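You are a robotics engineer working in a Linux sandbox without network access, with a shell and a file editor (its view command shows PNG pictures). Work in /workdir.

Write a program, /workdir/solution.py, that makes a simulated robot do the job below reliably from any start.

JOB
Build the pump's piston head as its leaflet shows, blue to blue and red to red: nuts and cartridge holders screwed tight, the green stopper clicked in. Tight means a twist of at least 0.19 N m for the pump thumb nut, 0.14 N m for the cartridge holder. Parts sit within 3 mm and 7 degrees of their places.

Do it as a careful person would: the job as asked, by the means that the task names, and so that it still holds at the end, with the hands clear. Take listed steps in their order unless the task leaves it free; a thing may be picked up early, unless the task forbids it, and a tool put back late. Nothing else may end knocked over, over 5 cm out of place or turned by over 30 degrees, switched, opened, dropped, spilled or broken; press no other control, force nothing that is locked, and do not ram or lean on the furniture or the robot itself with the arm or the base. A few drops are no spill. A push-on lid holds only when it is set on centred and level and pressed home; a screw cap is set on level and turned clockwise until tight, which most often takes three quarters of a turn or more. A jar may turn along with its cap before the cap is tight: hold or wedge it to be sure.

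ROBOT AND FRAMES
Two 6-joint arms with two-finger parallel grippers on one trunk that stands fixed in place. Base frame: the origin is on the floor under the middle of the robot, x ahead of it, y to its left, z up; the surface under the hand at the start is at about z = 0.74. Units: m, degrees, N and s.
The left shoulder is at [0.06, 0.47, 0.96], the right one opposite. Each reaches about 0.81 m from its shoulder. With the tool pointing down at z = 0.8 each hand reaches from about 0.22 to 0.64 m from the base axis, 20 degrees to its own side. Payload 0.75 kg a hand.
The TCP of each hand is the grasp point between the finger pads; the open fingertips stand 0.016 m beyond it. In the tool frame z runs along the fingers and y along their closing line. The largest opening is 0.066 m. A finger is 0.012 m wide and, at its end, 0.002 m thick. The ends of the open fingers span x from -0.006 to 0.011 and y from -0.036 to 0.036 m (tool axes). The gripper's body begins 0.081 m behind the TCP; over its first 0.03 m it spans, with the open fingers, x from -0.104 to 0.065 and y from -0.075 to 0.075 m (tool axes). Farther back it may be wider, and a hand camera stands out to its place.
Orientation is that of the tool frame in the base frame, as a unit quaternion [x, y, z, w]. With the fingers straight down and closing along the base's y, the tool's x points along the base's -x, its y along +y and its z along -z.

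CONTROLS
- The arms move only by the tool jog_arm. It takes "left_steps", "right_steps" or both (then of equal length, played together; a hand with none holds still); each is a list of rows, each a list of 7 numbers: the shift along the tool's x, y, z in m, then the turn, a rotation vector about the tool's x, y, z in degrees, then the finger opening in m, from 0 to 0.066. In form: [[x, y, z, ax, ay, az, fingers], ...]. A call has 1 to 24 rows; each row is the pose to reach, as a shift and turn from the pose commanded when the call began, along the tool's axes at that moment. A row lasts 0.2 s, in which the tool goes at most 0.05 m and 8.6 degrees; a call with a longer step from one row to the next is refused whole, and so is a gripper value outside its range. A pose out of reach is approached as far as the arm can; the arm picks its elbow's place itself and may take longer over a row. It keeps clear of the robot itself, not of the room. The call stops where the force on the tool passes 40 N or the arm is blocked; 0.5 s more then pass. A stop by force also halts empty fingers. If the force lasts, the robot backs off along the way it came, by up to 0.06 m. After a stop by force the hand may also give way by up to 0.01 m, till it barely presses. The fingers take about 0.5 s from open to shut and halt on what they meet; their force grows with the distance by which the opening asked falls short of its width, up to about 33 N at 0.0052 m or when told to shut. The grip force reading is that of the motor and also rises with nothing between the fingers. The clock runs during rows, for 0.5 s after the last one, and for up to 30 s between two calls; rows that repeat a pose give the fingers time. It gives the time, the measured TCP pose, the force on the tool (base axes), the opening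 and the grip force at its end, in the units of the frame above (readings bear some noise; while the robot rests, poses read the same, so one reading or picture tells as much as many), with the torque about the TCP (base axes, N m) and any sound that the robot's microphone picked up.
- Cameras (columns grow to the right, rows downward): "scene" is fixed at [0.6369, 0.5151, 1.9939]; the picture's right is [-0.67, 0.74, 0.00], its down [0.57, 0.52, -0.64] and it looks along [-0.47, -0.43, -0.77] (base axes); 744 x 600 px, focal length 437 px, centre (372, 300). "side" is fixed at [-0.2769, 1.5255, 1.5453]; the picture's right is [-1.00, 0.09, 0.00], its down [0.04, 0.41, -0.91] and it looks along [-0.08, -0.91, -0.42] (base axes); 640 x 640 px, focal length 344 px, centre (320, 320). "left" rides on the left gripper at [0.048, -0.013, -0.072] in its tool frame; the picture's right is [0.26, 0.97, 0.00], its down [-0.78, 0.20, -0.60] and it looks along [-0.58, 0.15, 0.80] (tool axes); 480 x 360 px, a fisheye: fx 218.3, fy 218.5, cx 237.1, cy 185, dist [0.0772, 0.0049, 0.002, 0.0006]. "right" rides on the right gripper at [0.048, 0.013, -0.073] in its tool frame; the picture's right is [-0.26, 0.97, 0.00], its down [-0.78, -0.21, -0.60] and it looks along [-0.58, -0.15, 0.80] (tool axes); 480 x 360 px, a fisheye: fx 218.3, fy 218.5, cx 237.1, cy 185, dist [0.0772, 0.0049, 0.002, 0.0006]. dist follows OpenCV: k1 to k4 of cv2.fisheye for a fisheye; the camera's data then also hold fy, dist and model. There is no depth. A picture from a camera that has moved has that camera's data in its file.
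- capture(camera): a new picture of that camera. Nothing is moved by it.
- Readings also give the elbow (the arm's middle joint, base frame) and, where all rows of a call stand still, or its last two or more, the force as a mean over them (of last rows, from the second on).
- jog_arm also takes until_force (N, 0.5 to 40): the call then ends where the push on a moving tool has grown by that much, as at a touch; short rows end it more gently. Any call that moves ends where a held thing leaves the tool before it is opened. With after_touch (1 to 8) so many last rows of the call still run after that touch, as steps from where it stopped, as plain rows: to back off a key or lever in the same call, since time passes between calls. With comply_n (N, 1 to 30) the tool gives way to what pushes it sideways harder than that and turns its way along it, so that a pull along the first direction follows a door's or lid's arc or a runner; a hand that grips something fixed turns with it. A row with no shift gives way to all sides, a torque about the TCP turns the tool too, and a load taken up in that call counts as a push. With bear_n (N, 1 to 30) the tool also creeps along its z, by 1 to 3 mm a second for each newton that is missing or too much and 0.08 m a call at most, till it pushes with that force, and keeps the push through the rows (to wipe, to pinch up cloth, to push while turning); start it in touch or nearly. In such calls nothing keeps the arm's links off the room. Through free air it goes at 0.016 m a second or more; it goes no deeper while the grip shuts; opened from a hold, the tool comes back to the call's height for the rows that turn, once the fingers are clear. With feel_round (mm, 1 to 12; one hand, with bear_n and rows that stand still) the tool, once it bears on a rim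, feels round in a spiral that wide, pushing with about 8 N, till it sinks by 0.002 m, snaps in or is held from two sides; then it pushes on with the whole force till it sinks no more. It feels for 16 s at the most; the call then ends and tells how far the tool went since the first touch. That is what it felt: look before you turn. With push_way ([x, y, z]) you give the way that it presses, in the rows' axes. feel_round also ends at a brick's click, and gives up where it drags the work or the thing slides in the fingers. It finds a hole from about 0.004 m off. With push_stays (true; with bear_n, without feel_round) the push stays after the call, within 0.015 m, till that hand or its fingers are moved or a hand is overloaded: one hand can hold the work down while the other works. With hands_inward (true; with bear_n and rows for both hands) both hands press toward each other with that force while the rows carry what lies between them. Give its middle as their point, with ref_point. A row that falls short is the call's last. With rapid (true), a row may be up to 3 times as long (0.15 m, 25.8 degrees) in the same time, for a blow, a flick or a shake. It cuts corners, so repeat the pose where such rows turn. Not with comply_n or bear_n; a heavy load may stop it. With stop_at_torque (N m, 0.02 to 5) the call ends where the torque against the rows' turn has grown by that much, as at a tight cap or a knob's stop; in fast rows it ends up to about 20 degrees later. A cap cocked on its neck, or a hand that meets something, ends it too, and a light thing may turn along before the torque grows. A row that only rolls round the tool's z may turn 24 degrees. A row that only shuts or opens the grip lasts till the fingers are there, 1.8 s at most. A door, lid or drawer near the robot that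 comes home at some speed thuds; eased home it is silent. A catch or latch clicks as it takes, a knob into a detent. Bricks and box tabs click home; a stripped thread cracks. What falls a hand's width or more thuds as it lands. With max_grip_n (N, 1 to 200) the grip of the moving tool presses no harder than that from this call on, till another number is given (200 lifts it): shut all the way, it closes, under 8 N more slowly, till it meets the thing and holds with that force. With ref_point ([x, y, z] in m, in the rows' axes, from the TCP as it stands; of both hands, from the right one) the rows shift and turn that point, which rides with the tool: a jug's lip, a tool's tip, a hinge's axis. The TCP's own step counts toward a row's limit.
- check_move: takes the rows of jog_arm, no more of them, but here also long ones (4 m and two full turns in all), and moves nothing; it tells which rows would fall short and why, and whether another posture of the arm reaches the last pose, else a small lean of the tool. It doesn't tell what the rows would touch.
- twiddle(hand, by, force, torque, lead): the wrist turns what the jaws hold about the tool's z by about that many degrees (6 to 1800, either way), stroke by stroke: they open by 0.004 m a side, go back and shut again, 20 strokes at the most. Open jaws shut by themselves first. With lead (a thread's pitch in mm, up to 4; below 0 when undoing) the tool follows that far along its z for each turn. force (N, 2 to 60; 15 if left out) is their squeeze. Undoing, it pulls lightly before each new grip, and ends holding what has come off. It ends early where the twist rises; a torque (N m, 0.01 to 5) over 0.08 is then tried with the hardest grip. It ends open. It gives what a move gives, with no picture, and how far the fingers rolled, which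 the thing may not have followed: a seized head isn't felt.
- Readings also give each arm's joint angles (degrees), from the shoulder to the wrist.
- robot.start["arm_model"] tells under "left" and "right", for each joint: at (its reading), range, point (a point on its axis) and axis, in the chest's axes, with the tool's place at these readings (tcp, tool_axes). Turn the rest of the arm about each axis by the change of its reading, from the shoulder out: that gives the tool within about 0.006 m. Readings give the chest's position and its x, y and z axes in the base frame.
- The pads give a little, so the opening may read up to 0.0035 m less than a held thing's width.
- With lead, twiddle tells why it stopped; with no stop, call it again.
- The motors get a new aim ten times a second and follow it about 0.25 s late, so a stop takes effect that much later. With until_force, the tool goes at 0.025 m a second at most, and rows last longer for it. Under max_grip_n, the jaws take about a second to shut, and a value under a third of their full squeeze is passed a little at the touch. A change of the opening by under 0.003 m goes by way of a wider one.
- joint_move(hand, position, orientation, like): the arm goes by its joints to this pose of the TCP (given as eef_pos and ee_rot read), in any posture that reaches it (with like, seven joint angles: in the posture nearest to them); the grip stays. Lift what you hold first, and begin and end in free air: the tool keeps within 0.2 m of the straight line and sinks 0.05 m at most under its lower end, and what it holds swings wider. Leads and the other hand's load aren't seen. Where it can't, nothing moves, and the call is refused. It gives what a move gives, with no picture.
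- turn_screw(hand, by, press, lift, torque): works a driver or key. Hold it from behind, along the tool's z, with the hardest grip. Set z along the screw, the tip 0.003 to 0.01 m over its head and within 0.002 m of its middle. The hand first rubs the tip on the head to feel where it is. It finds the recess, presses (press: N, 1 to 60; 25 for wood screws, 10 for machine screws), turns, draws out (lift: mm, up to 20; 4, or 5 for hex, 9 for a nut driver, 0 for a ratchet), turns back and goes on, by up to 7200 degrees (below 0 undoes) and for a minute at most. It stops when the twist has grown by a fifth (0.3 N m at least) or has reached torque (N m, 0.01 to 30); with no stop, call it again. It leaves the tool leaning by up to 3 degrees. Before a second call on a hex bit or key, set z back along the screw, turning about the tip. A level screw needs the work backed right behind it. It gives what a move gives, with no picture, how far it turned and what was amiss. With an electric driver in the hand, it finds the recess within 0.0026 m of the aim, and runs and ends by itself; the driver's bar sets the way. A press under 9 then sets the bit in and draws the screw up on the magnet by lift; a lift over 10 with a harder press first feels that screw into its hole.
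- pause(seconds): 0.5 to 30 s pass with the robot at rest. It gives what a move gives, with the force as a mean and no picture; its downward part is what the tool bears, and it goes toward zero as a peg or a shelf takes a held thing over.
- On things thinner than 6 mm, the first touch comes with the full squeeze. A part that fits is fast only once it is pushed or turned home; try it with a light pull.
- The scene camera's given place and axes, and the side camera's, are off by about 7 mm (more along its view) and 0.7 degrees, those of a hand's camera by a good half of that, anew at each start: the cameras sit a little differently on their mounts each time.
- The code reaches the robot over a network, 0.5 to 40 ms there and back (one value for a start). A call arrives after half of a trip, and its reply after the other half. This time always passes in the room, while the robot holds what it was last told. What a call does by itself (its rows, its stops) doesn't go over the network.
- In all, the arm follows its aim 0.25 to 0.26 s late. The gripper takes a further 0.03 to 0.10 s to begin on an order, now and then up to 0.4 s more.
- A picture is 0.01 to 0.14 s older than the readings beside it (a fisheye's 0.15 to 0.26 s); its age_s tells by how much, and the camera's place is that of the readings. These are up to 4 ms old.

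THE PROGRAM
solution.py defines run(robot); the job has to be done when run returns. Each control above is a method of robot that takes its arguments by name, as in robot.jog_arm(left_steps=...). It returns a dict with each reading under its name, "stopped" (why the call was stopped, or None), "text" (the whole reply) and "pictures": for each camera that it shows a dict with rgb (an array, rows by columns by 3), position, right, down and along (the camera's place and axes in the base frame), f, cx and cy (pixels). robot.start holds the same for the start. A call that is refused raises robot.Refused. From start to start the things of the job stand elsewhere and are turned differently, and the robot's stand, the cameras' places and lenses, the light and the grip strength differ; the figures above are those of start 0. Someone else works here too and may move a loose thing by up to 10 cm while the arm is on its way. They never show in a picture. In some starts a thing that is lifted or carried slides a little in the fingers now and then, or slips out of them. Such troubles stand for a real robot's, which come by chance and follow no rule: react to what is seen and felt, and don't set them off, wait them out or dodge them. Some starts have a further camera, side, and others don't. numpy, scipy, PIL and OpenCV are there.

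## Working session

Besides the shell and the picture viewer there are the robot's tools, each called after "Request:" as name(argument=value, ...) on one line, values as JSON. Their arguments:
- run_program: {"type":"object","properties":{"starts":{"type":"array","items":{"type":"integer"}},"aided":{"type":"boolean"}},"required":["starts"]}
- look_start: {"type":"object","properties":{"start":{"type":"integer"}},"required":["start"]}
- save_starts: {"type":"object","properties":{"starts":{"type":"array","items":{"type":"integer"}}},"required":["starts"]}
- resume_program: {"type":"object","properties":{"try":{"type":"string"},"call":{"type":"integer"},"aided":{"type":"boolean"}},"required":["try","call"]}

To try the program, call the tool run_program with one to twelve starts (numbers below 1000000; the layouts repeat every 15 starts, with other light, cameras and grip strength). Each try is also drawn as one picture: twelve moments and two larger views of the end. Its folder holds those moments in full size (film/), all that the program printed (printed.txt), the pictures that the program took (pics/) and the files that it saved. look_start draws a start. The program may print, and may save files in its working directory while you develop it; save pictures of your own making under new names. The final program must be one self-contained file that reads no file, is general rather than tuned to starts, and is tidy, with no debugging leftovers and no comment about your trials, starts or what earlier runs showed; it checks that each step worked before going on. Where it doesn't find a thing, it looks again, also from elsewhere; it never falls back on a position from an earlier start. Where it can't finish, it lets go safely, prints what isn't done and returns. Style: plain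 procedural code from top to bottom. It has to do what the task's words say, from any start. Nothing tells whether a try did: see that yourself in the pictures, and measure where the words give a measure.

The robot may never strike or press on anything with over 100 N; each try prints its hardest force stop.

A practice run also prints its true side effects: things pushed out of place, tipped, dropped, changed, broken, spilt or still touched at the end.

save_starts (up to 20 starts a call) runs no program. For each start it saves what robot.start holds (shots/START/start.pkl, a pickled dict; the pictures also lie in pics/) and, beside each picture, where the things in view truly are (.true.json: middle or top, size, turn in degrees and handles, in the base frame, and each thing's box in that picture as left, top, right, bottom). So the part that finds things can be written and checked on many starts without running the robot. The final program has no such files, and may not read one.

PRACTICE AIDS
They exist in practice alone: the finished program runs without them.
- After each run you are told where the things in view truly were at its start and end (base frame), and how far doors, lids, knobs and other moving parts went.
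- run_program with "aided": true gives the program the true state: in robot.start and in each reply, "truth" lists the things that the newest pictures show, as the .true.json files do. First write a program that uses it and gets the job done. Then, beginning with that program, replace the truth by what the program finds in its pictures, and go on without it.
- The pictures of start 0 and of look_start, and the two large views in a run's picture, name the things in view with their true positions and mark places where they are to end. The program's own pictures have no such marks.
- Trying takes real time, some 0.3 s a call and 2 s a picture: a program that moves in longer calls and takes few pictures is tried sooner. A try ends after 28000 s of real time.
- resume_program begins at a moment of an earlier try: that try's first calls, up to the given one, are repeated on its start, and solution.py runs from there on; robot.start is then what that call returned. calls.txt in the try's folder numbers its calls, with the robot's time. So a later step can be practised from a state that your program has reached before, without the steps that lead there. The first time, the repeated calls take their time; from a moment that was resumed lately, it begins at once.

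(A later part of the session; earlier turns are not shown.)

Request:
run_program(starts=[213,214,215,216,217,218,219,220,221,222,223,224])

```text
start 213: the program ran to its end; ended at 1544 s after 767 calls; force stops 0; side effects: none; picture: runs/042_start213/film.png
truly, at the start (base frame, m): pump piston middle [0.49, 0.35, 0.78], turned -90.0 degrees; guide bush middle [0.425, 0.178, 0.752], turned -14.0 degrees; wash seal middle [0.307, 0.148, 0.744], turned -7.0 degrees; piston seal middle [0.43, 0.276, 0.75], turned -153.0 degrees; pump piston middle [0.49, 0.3, 0.78], turned -90.0 degrees; guide bush middle [0.381, -0.137, 0.752], turned -91.0 degrees; wash seal middle [0.391, 0.46, 0.744], turned -13.0 degrees; piston seal middle [0.412, 0.119, 0.75], turned 165.0 degrees; wash housing middle [0.528, 0.474, 0.755], turned 5.0 degrees; pump head middle [0.589, -0.144, 0.767], turned -105.0 degrees; inlet check cartridge middle [0.397, -0.204, 0.762], turned -146.0 degrees; outlet check cartridge middle [0.447, 0.097, 0.762], turned 126.0 degrees; pump thumb nut middle [0.31, 0.201, 0.748], turned -10.0 degrees; cartridge holder middle [0.444, -0.106, 0.765], turned 149.0 degrees; pump thumb nut middle [0.617, 0.205, 0.754], turned 95.0 degrees; cartridge holder middle [0.445, -0.378, 0.759], turned 144.0 degrees
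truly, at the end (base frame, m): pump piston middle [0.556, 0.025, 0.808], turned -77.0 degrees; pump piston middle [0.556, 0.075, 0.808], turned -4.0 degrees; wash housing middle [0.556, 0.051, 0.811], turned -90.0 degrees; pump head middle [0.556, 0.05, 0.847], turned -90.0 degrees; pump thumb nut middle [0.556, -0.013, 0.868], turned 71.0 degrees; cartridge holder middle [0.556, 0.075, 0.879], turned 155.0 degrees; pump thumb nut middle [0.556, 0.113, 0.868], turned 57.0 degrees; cartridge holder middle [0.556, 0.025, 0.879], turned -81.0 degrees; purge stopper middle [0.556, 0.05, 0.882], turned 130.0 degrees
Looking again, as the piston seal is not where it was expected.
The piston head is built.

start 214: the program ran to its end; ended at 1427 s after 737 calls; force stops 0; side effects: none; picture: runs/042_start214/film.png
truly, at the start (base frame, m): pump piston middle [0.44, 0.3, 0.78], turned -90.0 degrees; guide bush middle [0.326, 0.002, 0.752], turned 173.0 degrees; wash seal middle [0.388, 0.331, 0.75], turned -169.0 degrees; piston seal middle [0.43, 0.137, 0.75], turned 106.0 degrees; pump piston middle [0.44, 0.25, 0.78], turned -90.0 degrees; guide bush middle [0.267, 0.152, 0.746], turned 169.0 degrees; wash seal middle [0.317, 0.088, 0.75], turned 130.0 degrees; piston seal middle [0.399, 0.382, 0.744], turned -60.0 degrees; wash housing middle [0.575, 0.19, 0.761], turned 85.0 degrees; pump head middle [0.54, -0.225, 0.767], turned -90.0 degrees; inlet check cartridge middle [0.358, 0.048, 0.762], turned 104.0 degrees; outlet check cartridge middle [0.417, -0.019, 0.762], turned -177.0 degrees; pump thumb nut middle [0.266, -0.024, 0.748], turned -27.0 degrees; cartridge holder middle [0.262, 0.072, 0.759], turned -10.0 degrees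; pump thumb nut middle [0.595, 0.066, 0.754], turned 68.0 degrees; cartridge holder middle [0.342, -0.328, 0.765], turned 76.0 degrees
truly, at the end (base frame, m): wash housing middle [0.504, 0.0, 0.811], turned 90.0 degrees; pump head middle [0.505, 0.0, 0.847], turned -90.0 degrees; outlet check cartridge middle [0.505, -0.025, 0.866], turned -178.0 degrees; pump thumb nut middle [0.505, 0.063, 0.868], turned 22.0 degrees; cartridge holder middle [0.505, 0.025, 0.879], turned 55.0 degrees; pump thumb nut middle [0.505, -0.063, 0.868], turned 61.0 degrees; cartridge holder middle [0.505, -0.025, 0.879], turned 11.0 degrees; purge stopper middle [0.505, 0.0, 0.882], turned 119.0 degrees
Looking again, as the left hand doesn't hold the guide bush.
The piston head is built.

start 215: the program ran to its end; ended at 1512 s after 667 calls; force stops 0; side effects: none; picture: runs/042_start215/film.png
truly, at the start (base frame, m): pump piston middle [0.49, 0.3, 0.78], turned -90.0 degrees; guide bush middle [0.401, 0.128, 0.752], turned 27.0 degrees; wash seal middle [0.426, 0.329, 0.75], turned -80.0 degrees; piston seal middle [0.37, 0.325, 0.75], turned -46.0 degrees; pump piston middle [0.49, 0.25, 0.78], turned -90.0 degrees; guide bush middle [0.323, 0.152, 0.746], turned -3.0 degrees; wash seal middle [0.454, 0.084, 0.75], turned 56.0 degrees; piston seal middle [0.532, 0.26, 0.75], turned 66.0 degrees; wash housing middle [0.59, 0.225, 0.761], turned -90.0 degrees; pump head middle [0.59, -0.225, 0.767], turned -90.0 degrees; inlet check cartridge middle [0.444, 0.011, 0.762], turned 16.0 degrees; outlet check cartridge middle [0.445, -0.094, 0.762], turned 117.0 degrees; pump thumb nut middle [0.328, -0.024, 0.748], turned -82.0 degrees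; cartridge holder middle [0.393, -0.053, 0.765], turned -122.0 degrees; pump thumb nut middle [0.437, -0.294, 0.754], turned 42.0 degrees; cartridge holder middle [0.39, -0.103, 0.765], turned -29.0 degrees
truly, at the end (base frame, m): wash housing middle [0.555, 0.0, 0.811], turned -90.0 degrees; pump head middle [0.555, 0.0, 0.847], turned -90.0 degrees; outlet check cartridge middle [0.556, -0.025, 0.866], turned 152.0 degrees; pump thumb nut middle [0.555, 0.063, 0.868], turned -155.0 degrees; cartridge holder middle [0.555, 0.025, 0.879], turned -122.0 degrees; pump thumb nut middle [0.555, -0.063, 0.868], turned -46.0 degrees; cartridge holder middle [0.555, -0.025, 0.879], turned -98.0 degrees; purge stopper middle [0.555, 0.0, 0.882], turned -43.0 degrees
The piston head is built.

start 216: the program ran to its end; ended at 1764 s after 940 calls; force stops 0; side effects: none; picture: runs/042_start216/film.png
truly, at the start (base frame, m): pump piston middle [0.54, 0.2, 0.78], turned -90.0 degrees; guide bush middle [0.415, 0.04, 0.752], turned 42.0 degrees; wash seal middle [0.546, 0.101, 0.75], turned 148.0 degrees; piston seal middle [0.455, -0.015, 0.75], turned -102.0 degrees; pump piston middle [0.54, 0.15, 0.78], turned -90.0 degrees; guide bush middle [0.521, 0.327, 0.746], turned 159.0 degrees; wash seal middle [0.524, 0.046, 0.75], turned 115.0 degrees; piston seal middle [0.512, -0.102, 0.75], turned -150.0 degrees; wash housing middle [0.64, 0.125, 0.761], turned -90.0 degrees; pump head middle [0.631, -0.31, 0.767], turned -47.0 degrees; inlet check cartridge middle [0.357, -0.036, 0.756], turned 102.0 degrees; outlet check cartridge middle [0.444, -0.183, 0.762], turned -25.0 degrees; pump thumb nut middle [0.429, -0.276, 0.754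], turned 153.0 degrees; cartridge holder middle [0.747, -0.365, 0.759], turned 155.0 degrees; pump thumb nut middle [0.413, -0.132, 0.754], turned -113.0 degrees; cartridge holder middle [0.492, -0.301, 0.765], turned 59.0 degrees
truly, at the end (base frame, m): pump piston middle [0.608, -0.073, 0.808], turned -124.0 degrees; guide bush middle [0.608, -0.073, 0.806], turned 58.0 degrees; wash seal middle [0.607, -0.123, 0.816], turned 109.0 degrees; piston seal middle [0.608, -0.073, 0.83], turned -95.0 degrees; pump piston middle [0.607, -0.124, 0.808], turned -159.0 degrees; guide bush middle [0.608, -0.124, 0.806], turned 56.0 degrees; wash seal middle [0.608, -0.073, 0.816], turned 103.0 degrees; piston seal middle [0.608, -0.124, 0.83], turned -170.0 degrees; wash housing middle [0.607, -0.099, 0.811], turned -90.0 degrees; pump head middle [0.607, -0.098, 0.847], turned -90.0 degrees; inlet check cartridge middle [0.608, -0.073, 0.866], turned 117.0 degrees; outlet check cartridge middle [0.608, -0.123, 0.866], turned 4.0 degrees; pump thumb nut middle [0.607, -0.161, 0.868], turned 148.0 degrees; cartridge holder middle [0.608, -0.073, 0.879], turned -171.0 degrees; pump thumb nut middle [0.608, -0.035, 0.868], turned -110.0 degrees; cartridge holder middle [0.607, -0.123, 0.879], turned 91.0 degrees
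The piston head is built.

start 217: the program ran to its end; ended at 1331 s after 627 calls; force stops 0; side effects: none; picture: runs/042_start217/film.png
truly, at the start (base frame, m): pump piston middle [0.44, 0.3, 0.78], turned -90.0 degrees; guide bush middle [0.335, 0.198, 0.752], turned -161.0 degrees; wash seal middle [0.485, 0.291, 0.75], turned -125.0 degrees; piston seal middle [0.275, -0.125, 0.744], turned 62.0 degrees; pump piston middle [0.44, 0.25, 0.78], turned -90.0 degrees; guide bush middle [0.384, 0.264, 0.752], turned 158.0 degrees; wash seal middle [0.48, 0.16, 0.75], turned 163.0 degrees; piston seal middle [0.326, 0.299, 0.75], turned -83.0 degrees; wash housing middle [0.555, 0.198, 0.761], turned 94.0 degrees; pump head middle [0.512, -0.189, 0.767], turned 113.0 degrees; inlet check cartridge middle [0.384, -0.104, 0.762], turned 170.0 degrees; outlet check cartridge middle [0.281, -0.07, 0.756], turned 121.0 degrees; pump thumb nut middle [0.284, -0.227, 0.751], turned -3.0 degrees; cartridge holder middle [0.313, -0.02, 0.765], turned -113.0 degrees; pump thumb nut middle [0.285, 0.126, 0.75], turned -75.0 degrees; cartridge holder middle [0.366, -0.047, 0.765], turned -21.0 degrees
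truly, at the end (base frame, m): pump piston middle [0.506, -0.025, 0.808], turned -68.0 degrees; pump piston middle [0.506, 0.024, 0.808], turned -114.0 degrees; guide bush middle [0.506, -0.025, 0.806], turned 58.0 degrees; wash housing middle [0.505, -0.001, 0.811], turned 90.0 degrees; pump head middle [0.506, 0.0, 0.847], turned -90.0 degrees; outlet check cartridge middle [0.505, -0.025, 0.866], turned 76.0 degrees; pump thumb nut middle [0.505, -0.063, 0.868], turned -131.0 degrees; cartridge holder middle [0.506, -0.025, 0.879], turned -108.0 degrees; pump thumb nut middle [0.506, 0.063, 0.868], turned 19.0 degrees; cartridge holder middle [0.506, 0.025, 0.879], turned -20.0 degrees; purge stopper middle [0.506, 0.0, 0.882], turned -28.0 degrees
The piston head is built.

start 218: the program ran to its end; ended at 1341 s after 618 calls; force stops 0; side effects: none; picture: runs/042_start218/film.png
truly, at the start (base frame, m): pump piston middle [0.44, 0.3, 0.78], turned -90.0 degrees; guide bush middle [0.38, -0.032, 0.752], turned -140.0 degrees; wash seal middle [0.279, 0.075, 0.744], turned 157.0 degrees; piston seal middle [0.317, 0.035, 0.75], turned -170.0 degrees; pump piston middle [0.44, 0.25, 0.78], turned -90.0 degrees; guide bush middle [0.47, -0.132, 0.752], turned -113.0 degrees; wash seal middle [0.351, 0.389, 0.744], turned -62.0 degrees; piston seal middle [0.596, 0.089, 0.75], turned 19.0 degrees; wash housing middle [0.551, 0.248, 0.761], turned -104.0 degrees; pump head middle [0.54, -0.225, 0.767], turned -90.0 degrees; inlet check cartridge middle [0.47, -0.264, 0.762], turned 96.0 degrees; outlet check cartridge middle [0.491, -0.297, 0.762], turned -70.0 degrees; pump thumb nut middle [0.327, -0.081, 0.754], turned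 1.0 degrees; cartridge holder middle [0.415, -0.108, 0.765], turned -52.0 degrees; pump thumb nut middle [0.318, -0.262, 0.754], turned 140.0 degrees; cartridge holder middle [0.28, -0.166, 0.759], turned -157.0 degrees
truly, at the end (base frame, m): pump piston middle [0.506, -0.025, 0.808], turned -169.0 degrees; guide bush middle [0.507, 0.025, 0.806], turned -158.0 degrees; wash seal middle [0.506, -0.025, 0.816], turned -67.0 degrees; piston seal middle [0.506, 0.025, 0.83], turned 135.0 degrees; pump piston middle [0.506, 0.025, 0.808], turned 169.0 degrees; guide bush middle [0.506, -0.025, 0.806], turned -45.0 degrees; wash seal middle [0.507, 0.025, 0.816], turned 157.0 degrees; piston seal middle [0.506, -0.025, 0.83], turned 42.0 degrees; wash housing middle [0.506, 0.0, 0.811], turned -90.0 degrees; pump head middle [0.506, 0.0, 0.847], turned -90.0 degrees; inlet check cartridge middle [0.506, 0.025, 0.866], turned 163.0 degrees; outlet check cartridge middle [0.506, -0.025, 0.866], turned -64.0 degrees; pump thumb nut middle [0.506, 0.063, 0.868], turned -41.0 degrees; cartridge holder middle [0.506, 0.025, 0.879], turned -37.0 degrees; pump thumb nut middle [0.506, -0.063, 0.868], turned 137.0 degrees; cartridge holder middle [0.506, -0.025, 0.879], turned 138.0 degrees
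The piston head is built.

start 219: the program ran to its end; ended at 1367 s after 687 calls; force stops 0; side effects: none; picture: runs/042_start219/film.png
truly, at the start (base frame, m): pump piston middle [0.44, 0.25, 0.78], turned -90.0 degrees; guide bush middle [0.324, -0.042, 0.752], turned -18.0 degrees; wash seal middle [0.505, 0.221, 0.75], turned 79.0 degrees; piston seal middle [0.349, 0.164, 0.75], turned 83.0 degrees; pump piston middle [0.44, 0.2, 0.78], turned -90.0 degrees; guide bush middle [0.418, -0.171, 0.752], turned 93.0 degrees; wash seal middle [0.31, 0.275, 0.75], turned 117.0 degrees; piston seal middle [0.425, -0.027, 0.75], turned 105.0 degrees; wash housing middle [0.521, 0.101, 0.761], turned -1.0 degrees; pump head middle [0.54, -0.275, 0.767], turned -90.0 degrees; inlet check cartridge middle [0.264, -0.103, 0.756], turned -6.0 degrees; outlet check cartridge middle [0.463, -0.17, 0.762], turned -179.0 degrees; pump thumb nut middle [0.327, -0.257, 0.754], turned -18.0 degrees; cartridge holder middle [0.376, -0.094, 0.765], turned -74.0 degrees; pump thumb nut middle [0.375, -0.372, 0.754], turned 165.0 degrees; cartridge holder middle [0.404, -0.215, 0.765], turned -70.0 degrees
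truly, at the end (base frame, m): pump piston middle [0.506, -0.075, 0.808], turned 169.0 degrees; pump piston middle [0.506, -0.025, 0.808], turned -151.0 degrees; wash housing middle [0.506, -0.05, 0.811], turned -90.0 degrees; pump head middle [0.506, -0.049, 0.847], turned -90.0 degrees; outlet check cartridge middle [0.507, -0.074, 0.866], turned -146.0 degrees; pump thumb nut middle [0.506, 0.014, 0.868], turned -162.0 degrees; cartridge holder middle [0.506, -0.024, 0.879], turned -49.0 degrees; pump thumb nut middle [0.506, -0.112, 0.868], turned 91.0 degrees; cartridge holder middle [0.506, -0.074, 0.879], turned -60.0 degrees; purge stopper middle [0.506, -0.049, 0.882], turned 168.0 degrees
Looking again, as the right hand doesn't hold the thumb nut.
The piston head is built.

start 220: the program ran to its end; ended at 1588 s after 710 calls; force stops 0; side effects: none; picture: runs/042_start220/film.png
truly, at the start (base frame, m): pump piston middle [0.49, 0.3, 0.78], turned -90.0 degrees; guide bush middle [0.365, -0.001, 0.752], turned -118.0 degrees; wash seal middle [0.397, 0.249, 0.75], turned 85.0 degrees; piston seal middle [0.633, 0.397, 0.744], turned 40.0 degrees; pump piston middle [0.49, 0.25, 0.78], turned -90.0 degrees; guide bush middle [0.313, -0.174, 0.746], turned 135.0 degrees; wash seal middle [0.52, 0.176, 0.75], turned 77.0 degrees; piston seal middle [0.412, 0.385, 0.744], turned 109.0 degrees; wash housing middle [0.59, 0.225, 0.761], turned -90.0 degrees; pump head middle [0.59, -0.225, 0.767], turned -90.0 degrees; inlet check cartridge middle [0.358, -0.242, 0.762], turned -29.0 degrees; outlet check cartridge middle [0.717, -0.262, 0.756], turned 17.0 degrees; pump thumb nut middle [0.408, 0.199, 0.754], turned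 10.0 degrees; cartridge holder middle [0.382, -0.111, 0.765], turned -70.0 degrees; pump thumb nut middle [0.365, 0.297, 0.754], turned -81.0 degrees; cartridge holder middle [0.464, -0.269, 0.765], turned 135.0 degrees
truly, at the end (base frame, m): wash housing middle [0.556, 0.001, 0.811], turned -90.0 degrees; pump head middle [0.556, 0.001, 0.847], turned -90.0 degrees; outlet check cartridge middle [0.556, -0.024, 0.866], turned 58.0 degrees; pump thumb nut middle [0.556, 0.064, 0.868], turned -133.0 degrees; cartridge holder middle [0.556, 0.026, 0.879], turned -51.0 degrees; pump thumb nut middle [0.556, -0.062, 0.868], turned -90.0 degrees; cartridge holder middle [0.556, -0.024, 0.879], turned 80.0 degrees; purge stopper middle [0.556, 0.001, 0.882], turned 74.0 degrees
Looking again, as a move was stopped in row 2 (left hand): the held thing left the tool; the commanded pose is now the measured one.
The piston head is built.

start 221: the program ran to its end; ended at 1309 s after 697 calls; force stops 0; side effects: none; picture: runs/042_start221/film.png
truly, at the start (base frame, m): pump piston middle [0.44, 0.4, 0.78], turned -90.0 degrees; guide bush middle [0.338, 0.084, 0.752], turned -89.0 degrees; wash seal middle [0.404, 0.292, 0.75], turned -79.0 degrees; piston seal middle [0.276, 0.227, 0.744], turned -8.0 degrees; pump piston middle [0.44, 0.35, 0.78], turned -90.0 degrees; guide bush middle [0.383, 0.429, 0.752], turned -151.0 degrees; wash seal middle [0.353, 0.522, 0.744], turned 174.0 degrees; piston seal middle [0.413, 0.206, 0.75], turned -95.0 degrees; wash housing middle [0.54, 0.325, 0.761], turned -90.0 degrees; pump head middle [0.578, -0.114, 0.767], turned 94.0 degrees; inlet check cartridge middle [0.348, -0.033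, 0.762], turned -169.0 degrees; outlet check cartridge middle [0.342, -0.115, 0.762], turned 81.0 degrees; pump thumb nut middle [0.395, -0.213, 0.754], turned -85.0 degrees; cartridge holder middle [0.511, -0.121, 0.765], turned 36.0 degrees; pump thumb nut middle [0.322, 0.175, 0.754], turned -1.0 degrees; cartridge holder middle [0.269, 0.137, 0.759], turned 68.0 degrees
truly, at the end (base frame, m): pump piston middle [0.505, 0.075, 0.808], turned -130.0 degrees; pump piston middle [0.506, 0.125, 0.808], turned -151.0 degrees; guide bush middle [0.506, 0.074, 0.806], turned -118.0 degrees; wash housing middle [0.505, 0.1, 0.811], turned -90.0 degrees; pump head middle [0.505, 0.099, 0.847], turned -90.0 degrees; pump thumb nut middle [0.505, 0.037, 0.868], turned -41.0 degrees; cartridge holder middle [0.505, 0.074, 0.879], turned 106.0 degrees; pump thumb nut middle [0.506, 0.163, 0.868], turned -64.0 degrees; cartridge holder middle [0.505, 0.124, 0.879], turned 73.0 degrees; purge stopper middle [0.505, 0.099, 0.882], turned -34.0 degrees
The piston head is built.

start 222: the program ran to its end; ended at 1397 s after 677 calls; force stops 0; side effects: none; picture: runs/042_start222/film.png
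truly, at the start (base frame, m): pump piston middle [0.44, 0.3, 0.78], turned -90.0 degrees; guide bush middle [0.267, 0.168, 0.746], turned 165.0 degrees; wash seal middle [0.596, 0.155, 0.75], turned -65.0 degrees; piston seal middle [0.428, 0.125, 0.75], turned 179.0 degrees; pump piston middle [0.44, 0.25, 0.78], turned -90.0 degrees; guide bush middle [0.261, 0.283, 0.746], turned -21.0 degrees; wash seal middle [0.263, 0.04, 0.744], turned -81.0 degrees; piston seal middle [0.314, 0.232, 0.75], turned 75.0 degrees; wash housing middle [0.524, 0.194, 0.761], turned 75.0 degrees; pump head middle [0.54, -0.225, 0.767], turned -90.0 degrees; inlet check cartridge middle [0.271, -0.149, 0.756], turned 174.0 degrees; outlet check cartridge middle [0.47, -0.288, 0.762], turned 138.0 degrees; pump thumb nut middle [0.317, -0.011, 0.754], turned 123.0 degrees; cartridge holder middle [0.335, -0.11, 0.765], turned 2.0 degrees; pump thumb nut middle [0.329, 0.173, 0.754], turned -98.0 degrees; cartridge holder middle [0.359, -0.327, 0.765], turned -99.0 degrees
truly, at the end (base frame, m): pump piston middle [0.506, 0.025, 0.808], turned -123.0 degrees; wash housing middle [0.506, 0.0, 0.811], turned 90.0 degrees; pump head middle [0.507, 0.0, 0.847], turned -90.0 degrees; outlet check cartridge middle [0.506, -0.025, 0.866], turned -169.0 degrees; pump thumb nut middle [0.506, 0.063, 0.868], turned 106.0 degrees; cartridge holder middle [0.507, 0.025, 0.879], turned 17.0 degrees; pump thumb nut middle [0.506, -0.063, 0.868], turned 163.0 degrees; cartridge holder middle [0.507, -0.025, 0.879], turned -5.0 degrees; purge stopper middle [0.507, 0.0, 0.882], turned -31.0 degrees
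Looking again, as the thumb nut is not where it was expected.
The piston head is built.

start 223: the program ran to its end; ended at 1583 s after 774 calls; force stops 0; side effects: none; picture: runs/042_start223/film.png
truly, at the start (base frame, m): pump piston middle [0.49, 0.25, 0.78], turned -90.0 degrees; guide bush middle [0.387, 0.021, 0.752], turned -151.0 degrees; wash seal middle [0.375, 0.252, 0.75], turned 36.0 degrees; piston seal middle [0.563, 0.282, 0.75], turned -62.0 degrees; pump piston middle [0.49, 0.2, 0.78], turned -90.0 degrees; guide bush middle [0.449, 0.104, 0.752], turned -59.0 degrees; wash seal middle [0.521, 0.359, 0.744], turned -104.0 degrees; piston seal middle [0.361, 0.1, 0.75], turned 71.0 degrees; wash housing middle [0.59, 0.175, 0.761], turned -90.0 degrees; pump head middle [0.59, -0.275, 0.767], turned -90.0 degrees; inlet check cartridge middle [0.418, -0.285, 0.762], turned 104.0 degrees; outlet check cartridge middle [0.43, -0.325, 0.762], turned 106.0 degrees; pump thumb nut middle [0.325, -0.194, 0.748], turned 4.0 degrees; cartridge holder middle [0.378, -0.308, 0.765], turned -76.0 degrees; pump thumb nut middle [0.647, -0.201, 0.754], turned 179.0 degrees; cartridge holder middle [0.37, -0.242, 0.765], turned -114.0 degrees
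truly, at the end (base frame, m): pump piston middle [0.556, -0.024, 0.808], turned 19.0 degrees; pump piston middle [0.556, -0.074, 0.808], turned 34.0 degrees; guide bush middle [0.557, -0.074, 0.806], turned -120.0 degrees; wash seal middle [0.557, -0.074, 0.816], turned -45.0 degrees; wash housing middle [0.556, -0.049, 0.811], turned 90.0 degrees; pump head middle [0.557, -0.049, 0.847], turned -90.0 degrees; pump thumb nut middle [0.556, -0.112, 0.868], turned -5.0 degrees; cartridge holder middle [0.557, -0.074, 0.879], turned 4.0 degrees; pump thumb nut middle [0.556, 0.014, 0.868], turned 144.0 degrees; cartridge holder middle [0.557, -0.024, 0.879], turned 174.0 degrees; purge stopper middle [0.557, -0.049, 0.882], turned 115.0 degrees
Looking again, as a move was stopped in row 8 (left hand): the held thing left the tool; the commanded pose is now the measured one.
Looking again, as a move was stopped in row 2 (right hand): the held thing left the tool; the commanded pose is now the measured one.
The piston head is built.

start 224: the program ran to its end; ended at 1503 s after 731 calls; force stops 0; side effects: none; picture: runs/042_start224/film.png
truly, at the start (base frame, m): pump piston middle [0.49, 0.35, 0.78], turned -90.0 degrees; guide bush middle [0.412, 0.447, 0.746], turned 44.0 degrees; wash seal middle [0.442, 0.275, 0.75], turned 141.0 degrees; piston seal middle [0.454, 0.047, 0.75], turned -119.0 degrees; pump piston middle [0.49, 0.3, 0.78], turned -90.0 degrees; guide bush middle [0.362, 0.223, 0.752], turned -153.0 degrees; wash seal middle [0.642, 0.237, 0.75], turned -172.0 degrees; piston seal middle [0.466, -0.07, 0.75], turned 2.0 degrees; wash housing middle [0.59, 0.275, 0.761], turned -90.0 degrees; pump head middle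 [0.58, -0.146, 0.767], turned 52.0 degrees; inlet check cartridge middle [0.388, -0.091, 0.762], turned 176.0 degrees; outlet check cartridge middle [0.606, -0.282, 0.762], turned -72.0 degrees; pump thumb nut middle [0.401, 0.178, 0.754], turned -173.0 degrees; cartridge holder middle [0.441, -0.262, 0.765], turned 147.0 degrees; pump thumb nut middle [0.333, -0.028, 0.75], turned -120.0 degrees; cartridge holder middle [0.33, -0.079, 0.759], turned 50.0 degrees
truly, at the end (base frame, m): pump piston middle [0.558, 0.025, 0.808], turned -162.0 degrees; wash housing middle [0.557, 0.051, 0.811], turned -90.0 degrees; pump head middle [0.558, 0.051, 0.847], turned -90.0 degrees; pump thumb nut middle [0.558, 0.113, 0.868], turned 150.0 degrees; cartridge holder middle [0.558, 0.026, 0.879], turned 72.0 degrees; pump thumb nut middle [0.558, -0.013, 0.868], turned -67.0 degrees; cartridge holder middle [0.558, 0.076, 0.879], turned 55.0 degrees; purge stopper middle [0.558, 0.051, 0.882], turned 59.0 degrees
The piston head is built.
```

View /workdir/runs/042_start216/film.png

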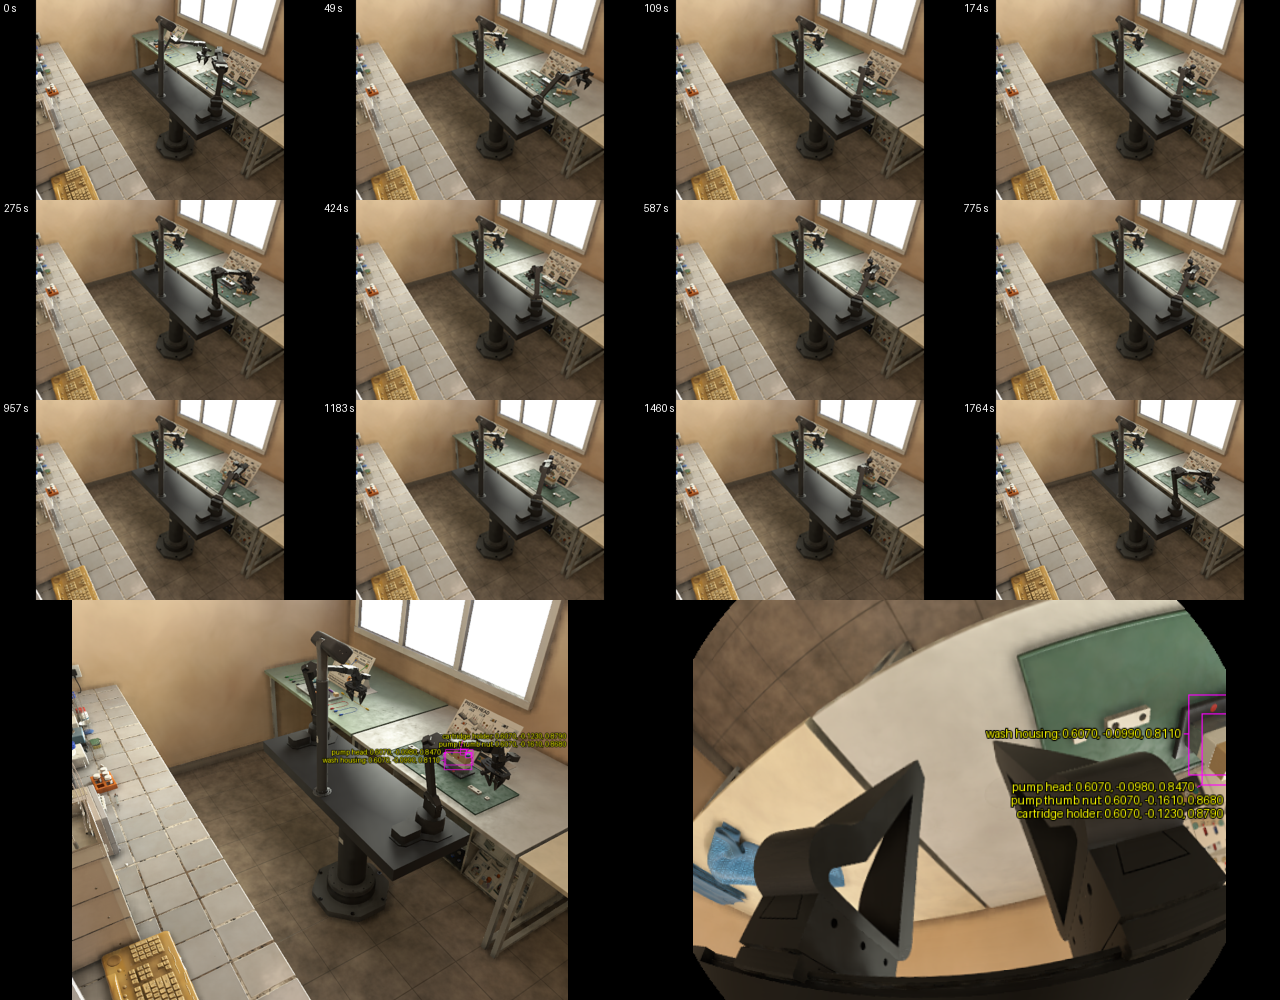

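```bash
cd /workdir; for n in 213 214 215 216 217 218 219 220 221 222 223 224; do echo "== $n"; grep -E "SEATED stopper|heard|sound|thud|crack|END real" runs/042_start$n/log.txt | cut -c1-150; done; ls runs/042_start216/film runs/042_start216/v*stopper* runs/042_start218/v*stopper*
```

```text
== 213
1532.1    TEXT 760 jog_arm heard: snap
1536.4   SEATED stopper v90 cam 0.91/106 fits 0.81/0.81 0.52/0.52 0.48/0.38 [ 0.1  -0.15  0.72  0.66 -1.09  0.  ]
1543.8 END real 4280.00 cpu 64.85
== 214
1415.1    TEXT 730 jog_arm heard: snap
1419.5   SEATED stopper v94 cam 0.80/335 fits 0.68/0.67 0.55/0.52 0.42/0.28 [ 0.19 -0.22  0.2   0.48 -0.77  0.  ]
1426.7 END real 3940.74 cpu 64.72
== 215
1500.3    TEXT 660 jog_arm heard: snap
1504.6   SEATED stopper v85 cam 0.78/186 fits 0.71/0.71 0.44/0.44 0.70/0.64 [ 0.03  0.06  0.39  0.31 -0.3   0.  ]
1511.9 END real 4225.89 cpu 53.63
== 216
1752.9    TEXT 933 jog_arm heard: snap
1757.2   SEATED stopper v138 cam 0.82/274 fits 0.74/0.74 0.52/0.50 0.73/0.66 [-0.04 -0.12  0.35  0.32 -0.49  0.  ]
1764.1 END real 4765.29 cpu 68.00
== 217
1319.4    TEXT 620 jog_arm heard: snap
1323.8   SEATED stopper v79 cam 0.81/358 fits 0.72/0.72 0.52/0.52 0.71/0.65 [ 0.22 -0.31 -0.02  0.37 -0.46  0.  ]
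1330.8 END real 3688.94 cpu 52.02
== 218
1329.9    TEXT 611 jog_arm heard: snap
1334.0   SEATED stopper v78 cam 0.85/173 fits 0.80/0.80 0.57/0.57 0.54/0.45 [ 0.02 -0.06  0.5   0.37 -0.86 -0.  ]
1341.0 END real 3865.47 cpu 46.87
== 219
1355.4    TEXT 680 jog_arm heard: snap
1360.1   SEATED stopper v83 cam 0.85/439 fits 0.68/0.66 0.54/0.53 0.52/0.52 0.66/0.58 [ 0.08 -0.17  0.83  0.27 -0.81  0.  ]
1367.1 END real 3646.21 cpu 52.68
== 220
1575.8    TEXT 703 jog_arm heard: snap
1580.4   SEATED stopper v82 cam 0.83/195 fits 0.80/0.80 0.54/0.51 0.80/0.73 [-0.17  0.12  0.51  0.32 -0.67  0.  ]
1587.8 END real 4363.98 cpu 61.39
== 221
1297.8    TEXT 690 jog_arm heard: snap
1302.2   SEATED stopper v99 cam 0.77/433 fits 0.67/0.67 0.68/0.68 0.66/0.60 [-0.38 -0.2   1.33 -0.73 -0.42  0.  ]
1308.6 END real 3478.05 cpu 58.28
== 222
1385.7    TEXT 670 jog_arm heard: snap
1389.9   SEATED stopper v81 cam 0.82/359 fits 0.73/0.73 0.57/0.56 0.69/0.63 [ 0.16 -0.25 -0.12  0.14 -0.23  0.  ]
1396.9 END real 3776.64 cpu 54.82
== 223
1571.7    TEXT 767 jog_arm heard: snap
1576.1   SEATED stopper v87 cam 0.79/295 fits 0.69/0.69 0.42/0.42 0.67/0.61 [ 0.19 -0.06 -0.95 -0.07 -0.07  0.  ]
1583.1 END real 4253.06 cpu 73.35
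== 224
1491.8    TEXT 724 jog_arm heard: snap
1496.8   SEATED stopper v87 cam 0.82/143 fits 0.70/0.69 0.47/0.47 0.70/0.64 [-0.16 -0.38  0.25 -0.76 -0.73 -0.  ]
1503.2 END real 4228.29 cpu 52.54
runs/042_start216/v135_see_stopper.jpg
runs/042_start216/v136_hold_stopper.jpg
runs/042_start216/v137_hold_stopper.jpg
runs/042_start216/v138_seat_stopper.jpg
runs/042_start218/v075_see_stopper.jpg
runs/042_start218/v076_hold_stopper.jpg
runs/042_start218/v077_hold_stopper.jpg
runs/042_start218/v078_seat_stopper.jpg

runs/042_start216/film:
00_0s.png
01_49s.png
02_109s.png
03_174s.png
04_275s.png
05_424s.png
06_587s.png
07_775s.png
08_957s.png
09_1183s.png
10_1460s.png
11_1764s.png
```

```bash
cd /workdir && cat > last.py <<'E'
import sys, glob, os, cv2, numpy as np
ims = []
for d in sorted(glob.glob('runs/%s_*' % sys.argv[1])):
    fs = sorted(glob.glob(d + '/pics/*.png'), key=lambda f: int(os.path.basename(f).split('_')[0]))
    im = cv2.imread(fs[-1])[::-1, ::-1][150:360, 120:360]
    im = cv2.resize(im, None, fx=1.7, fy=1.7, interpolation=cv2.INTER_CUBIC); cv2.putText(im, d[-3:], (5, 22), 0, .7, (0, 255, 255), 2); ims.append(im)
while len(ims) % 4: ims.append(ims[0] * 0)
cv2.imwrite('v/a.png', np.vstack([np.hstack(ims[i:i + 4]) for i in range(0, len(ims), 4)]))
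E
python3 last.py 042; grep "stroke slow" runs/042_start213/log.txt | head -7 | cut -c1-200; grep -h "SEATED" runs/042_*/log.txt | wc -l
```

```text
 655.0    stroke slow False off [-1.14 -0.56  0.29] z 1.1 turned 36 F [-12.2   6.5   0. ] w 23.5
 661.7    stroke slow False off [-0.08 -0.54 -0.24] z 0.5 turned 36 F [-9.4  6.7  0.4] w 23.5
 668.9    stroke slow False off [-0.45 -0.43  0.37] z 1.2 turned 36 F [-10.8   7.4   0.1] w 23.5
 675.6    stroke slow False off [-0.25 -0.39  0.81] z 1.5 turned 36 F [-8.8  5.2  0.2] w 23.5
 682.3    stroke slow False off [-0.5  -0.48 -0.3 ] z 0.1 turned 36 F [-11.2   6.2  -0.3] w 23.8
 689.0    stroke slow False off [-0.04 -0.38  0.89] z 1.6 turned 36 F [-11.3   6.9   1.3] w 23.8
 989.3    stroke slow False off [ 1.49 -0.15  2.6 ] z 4.0 turned 36 F [ -8.  -11.2   2. ] w 24.9
304
```

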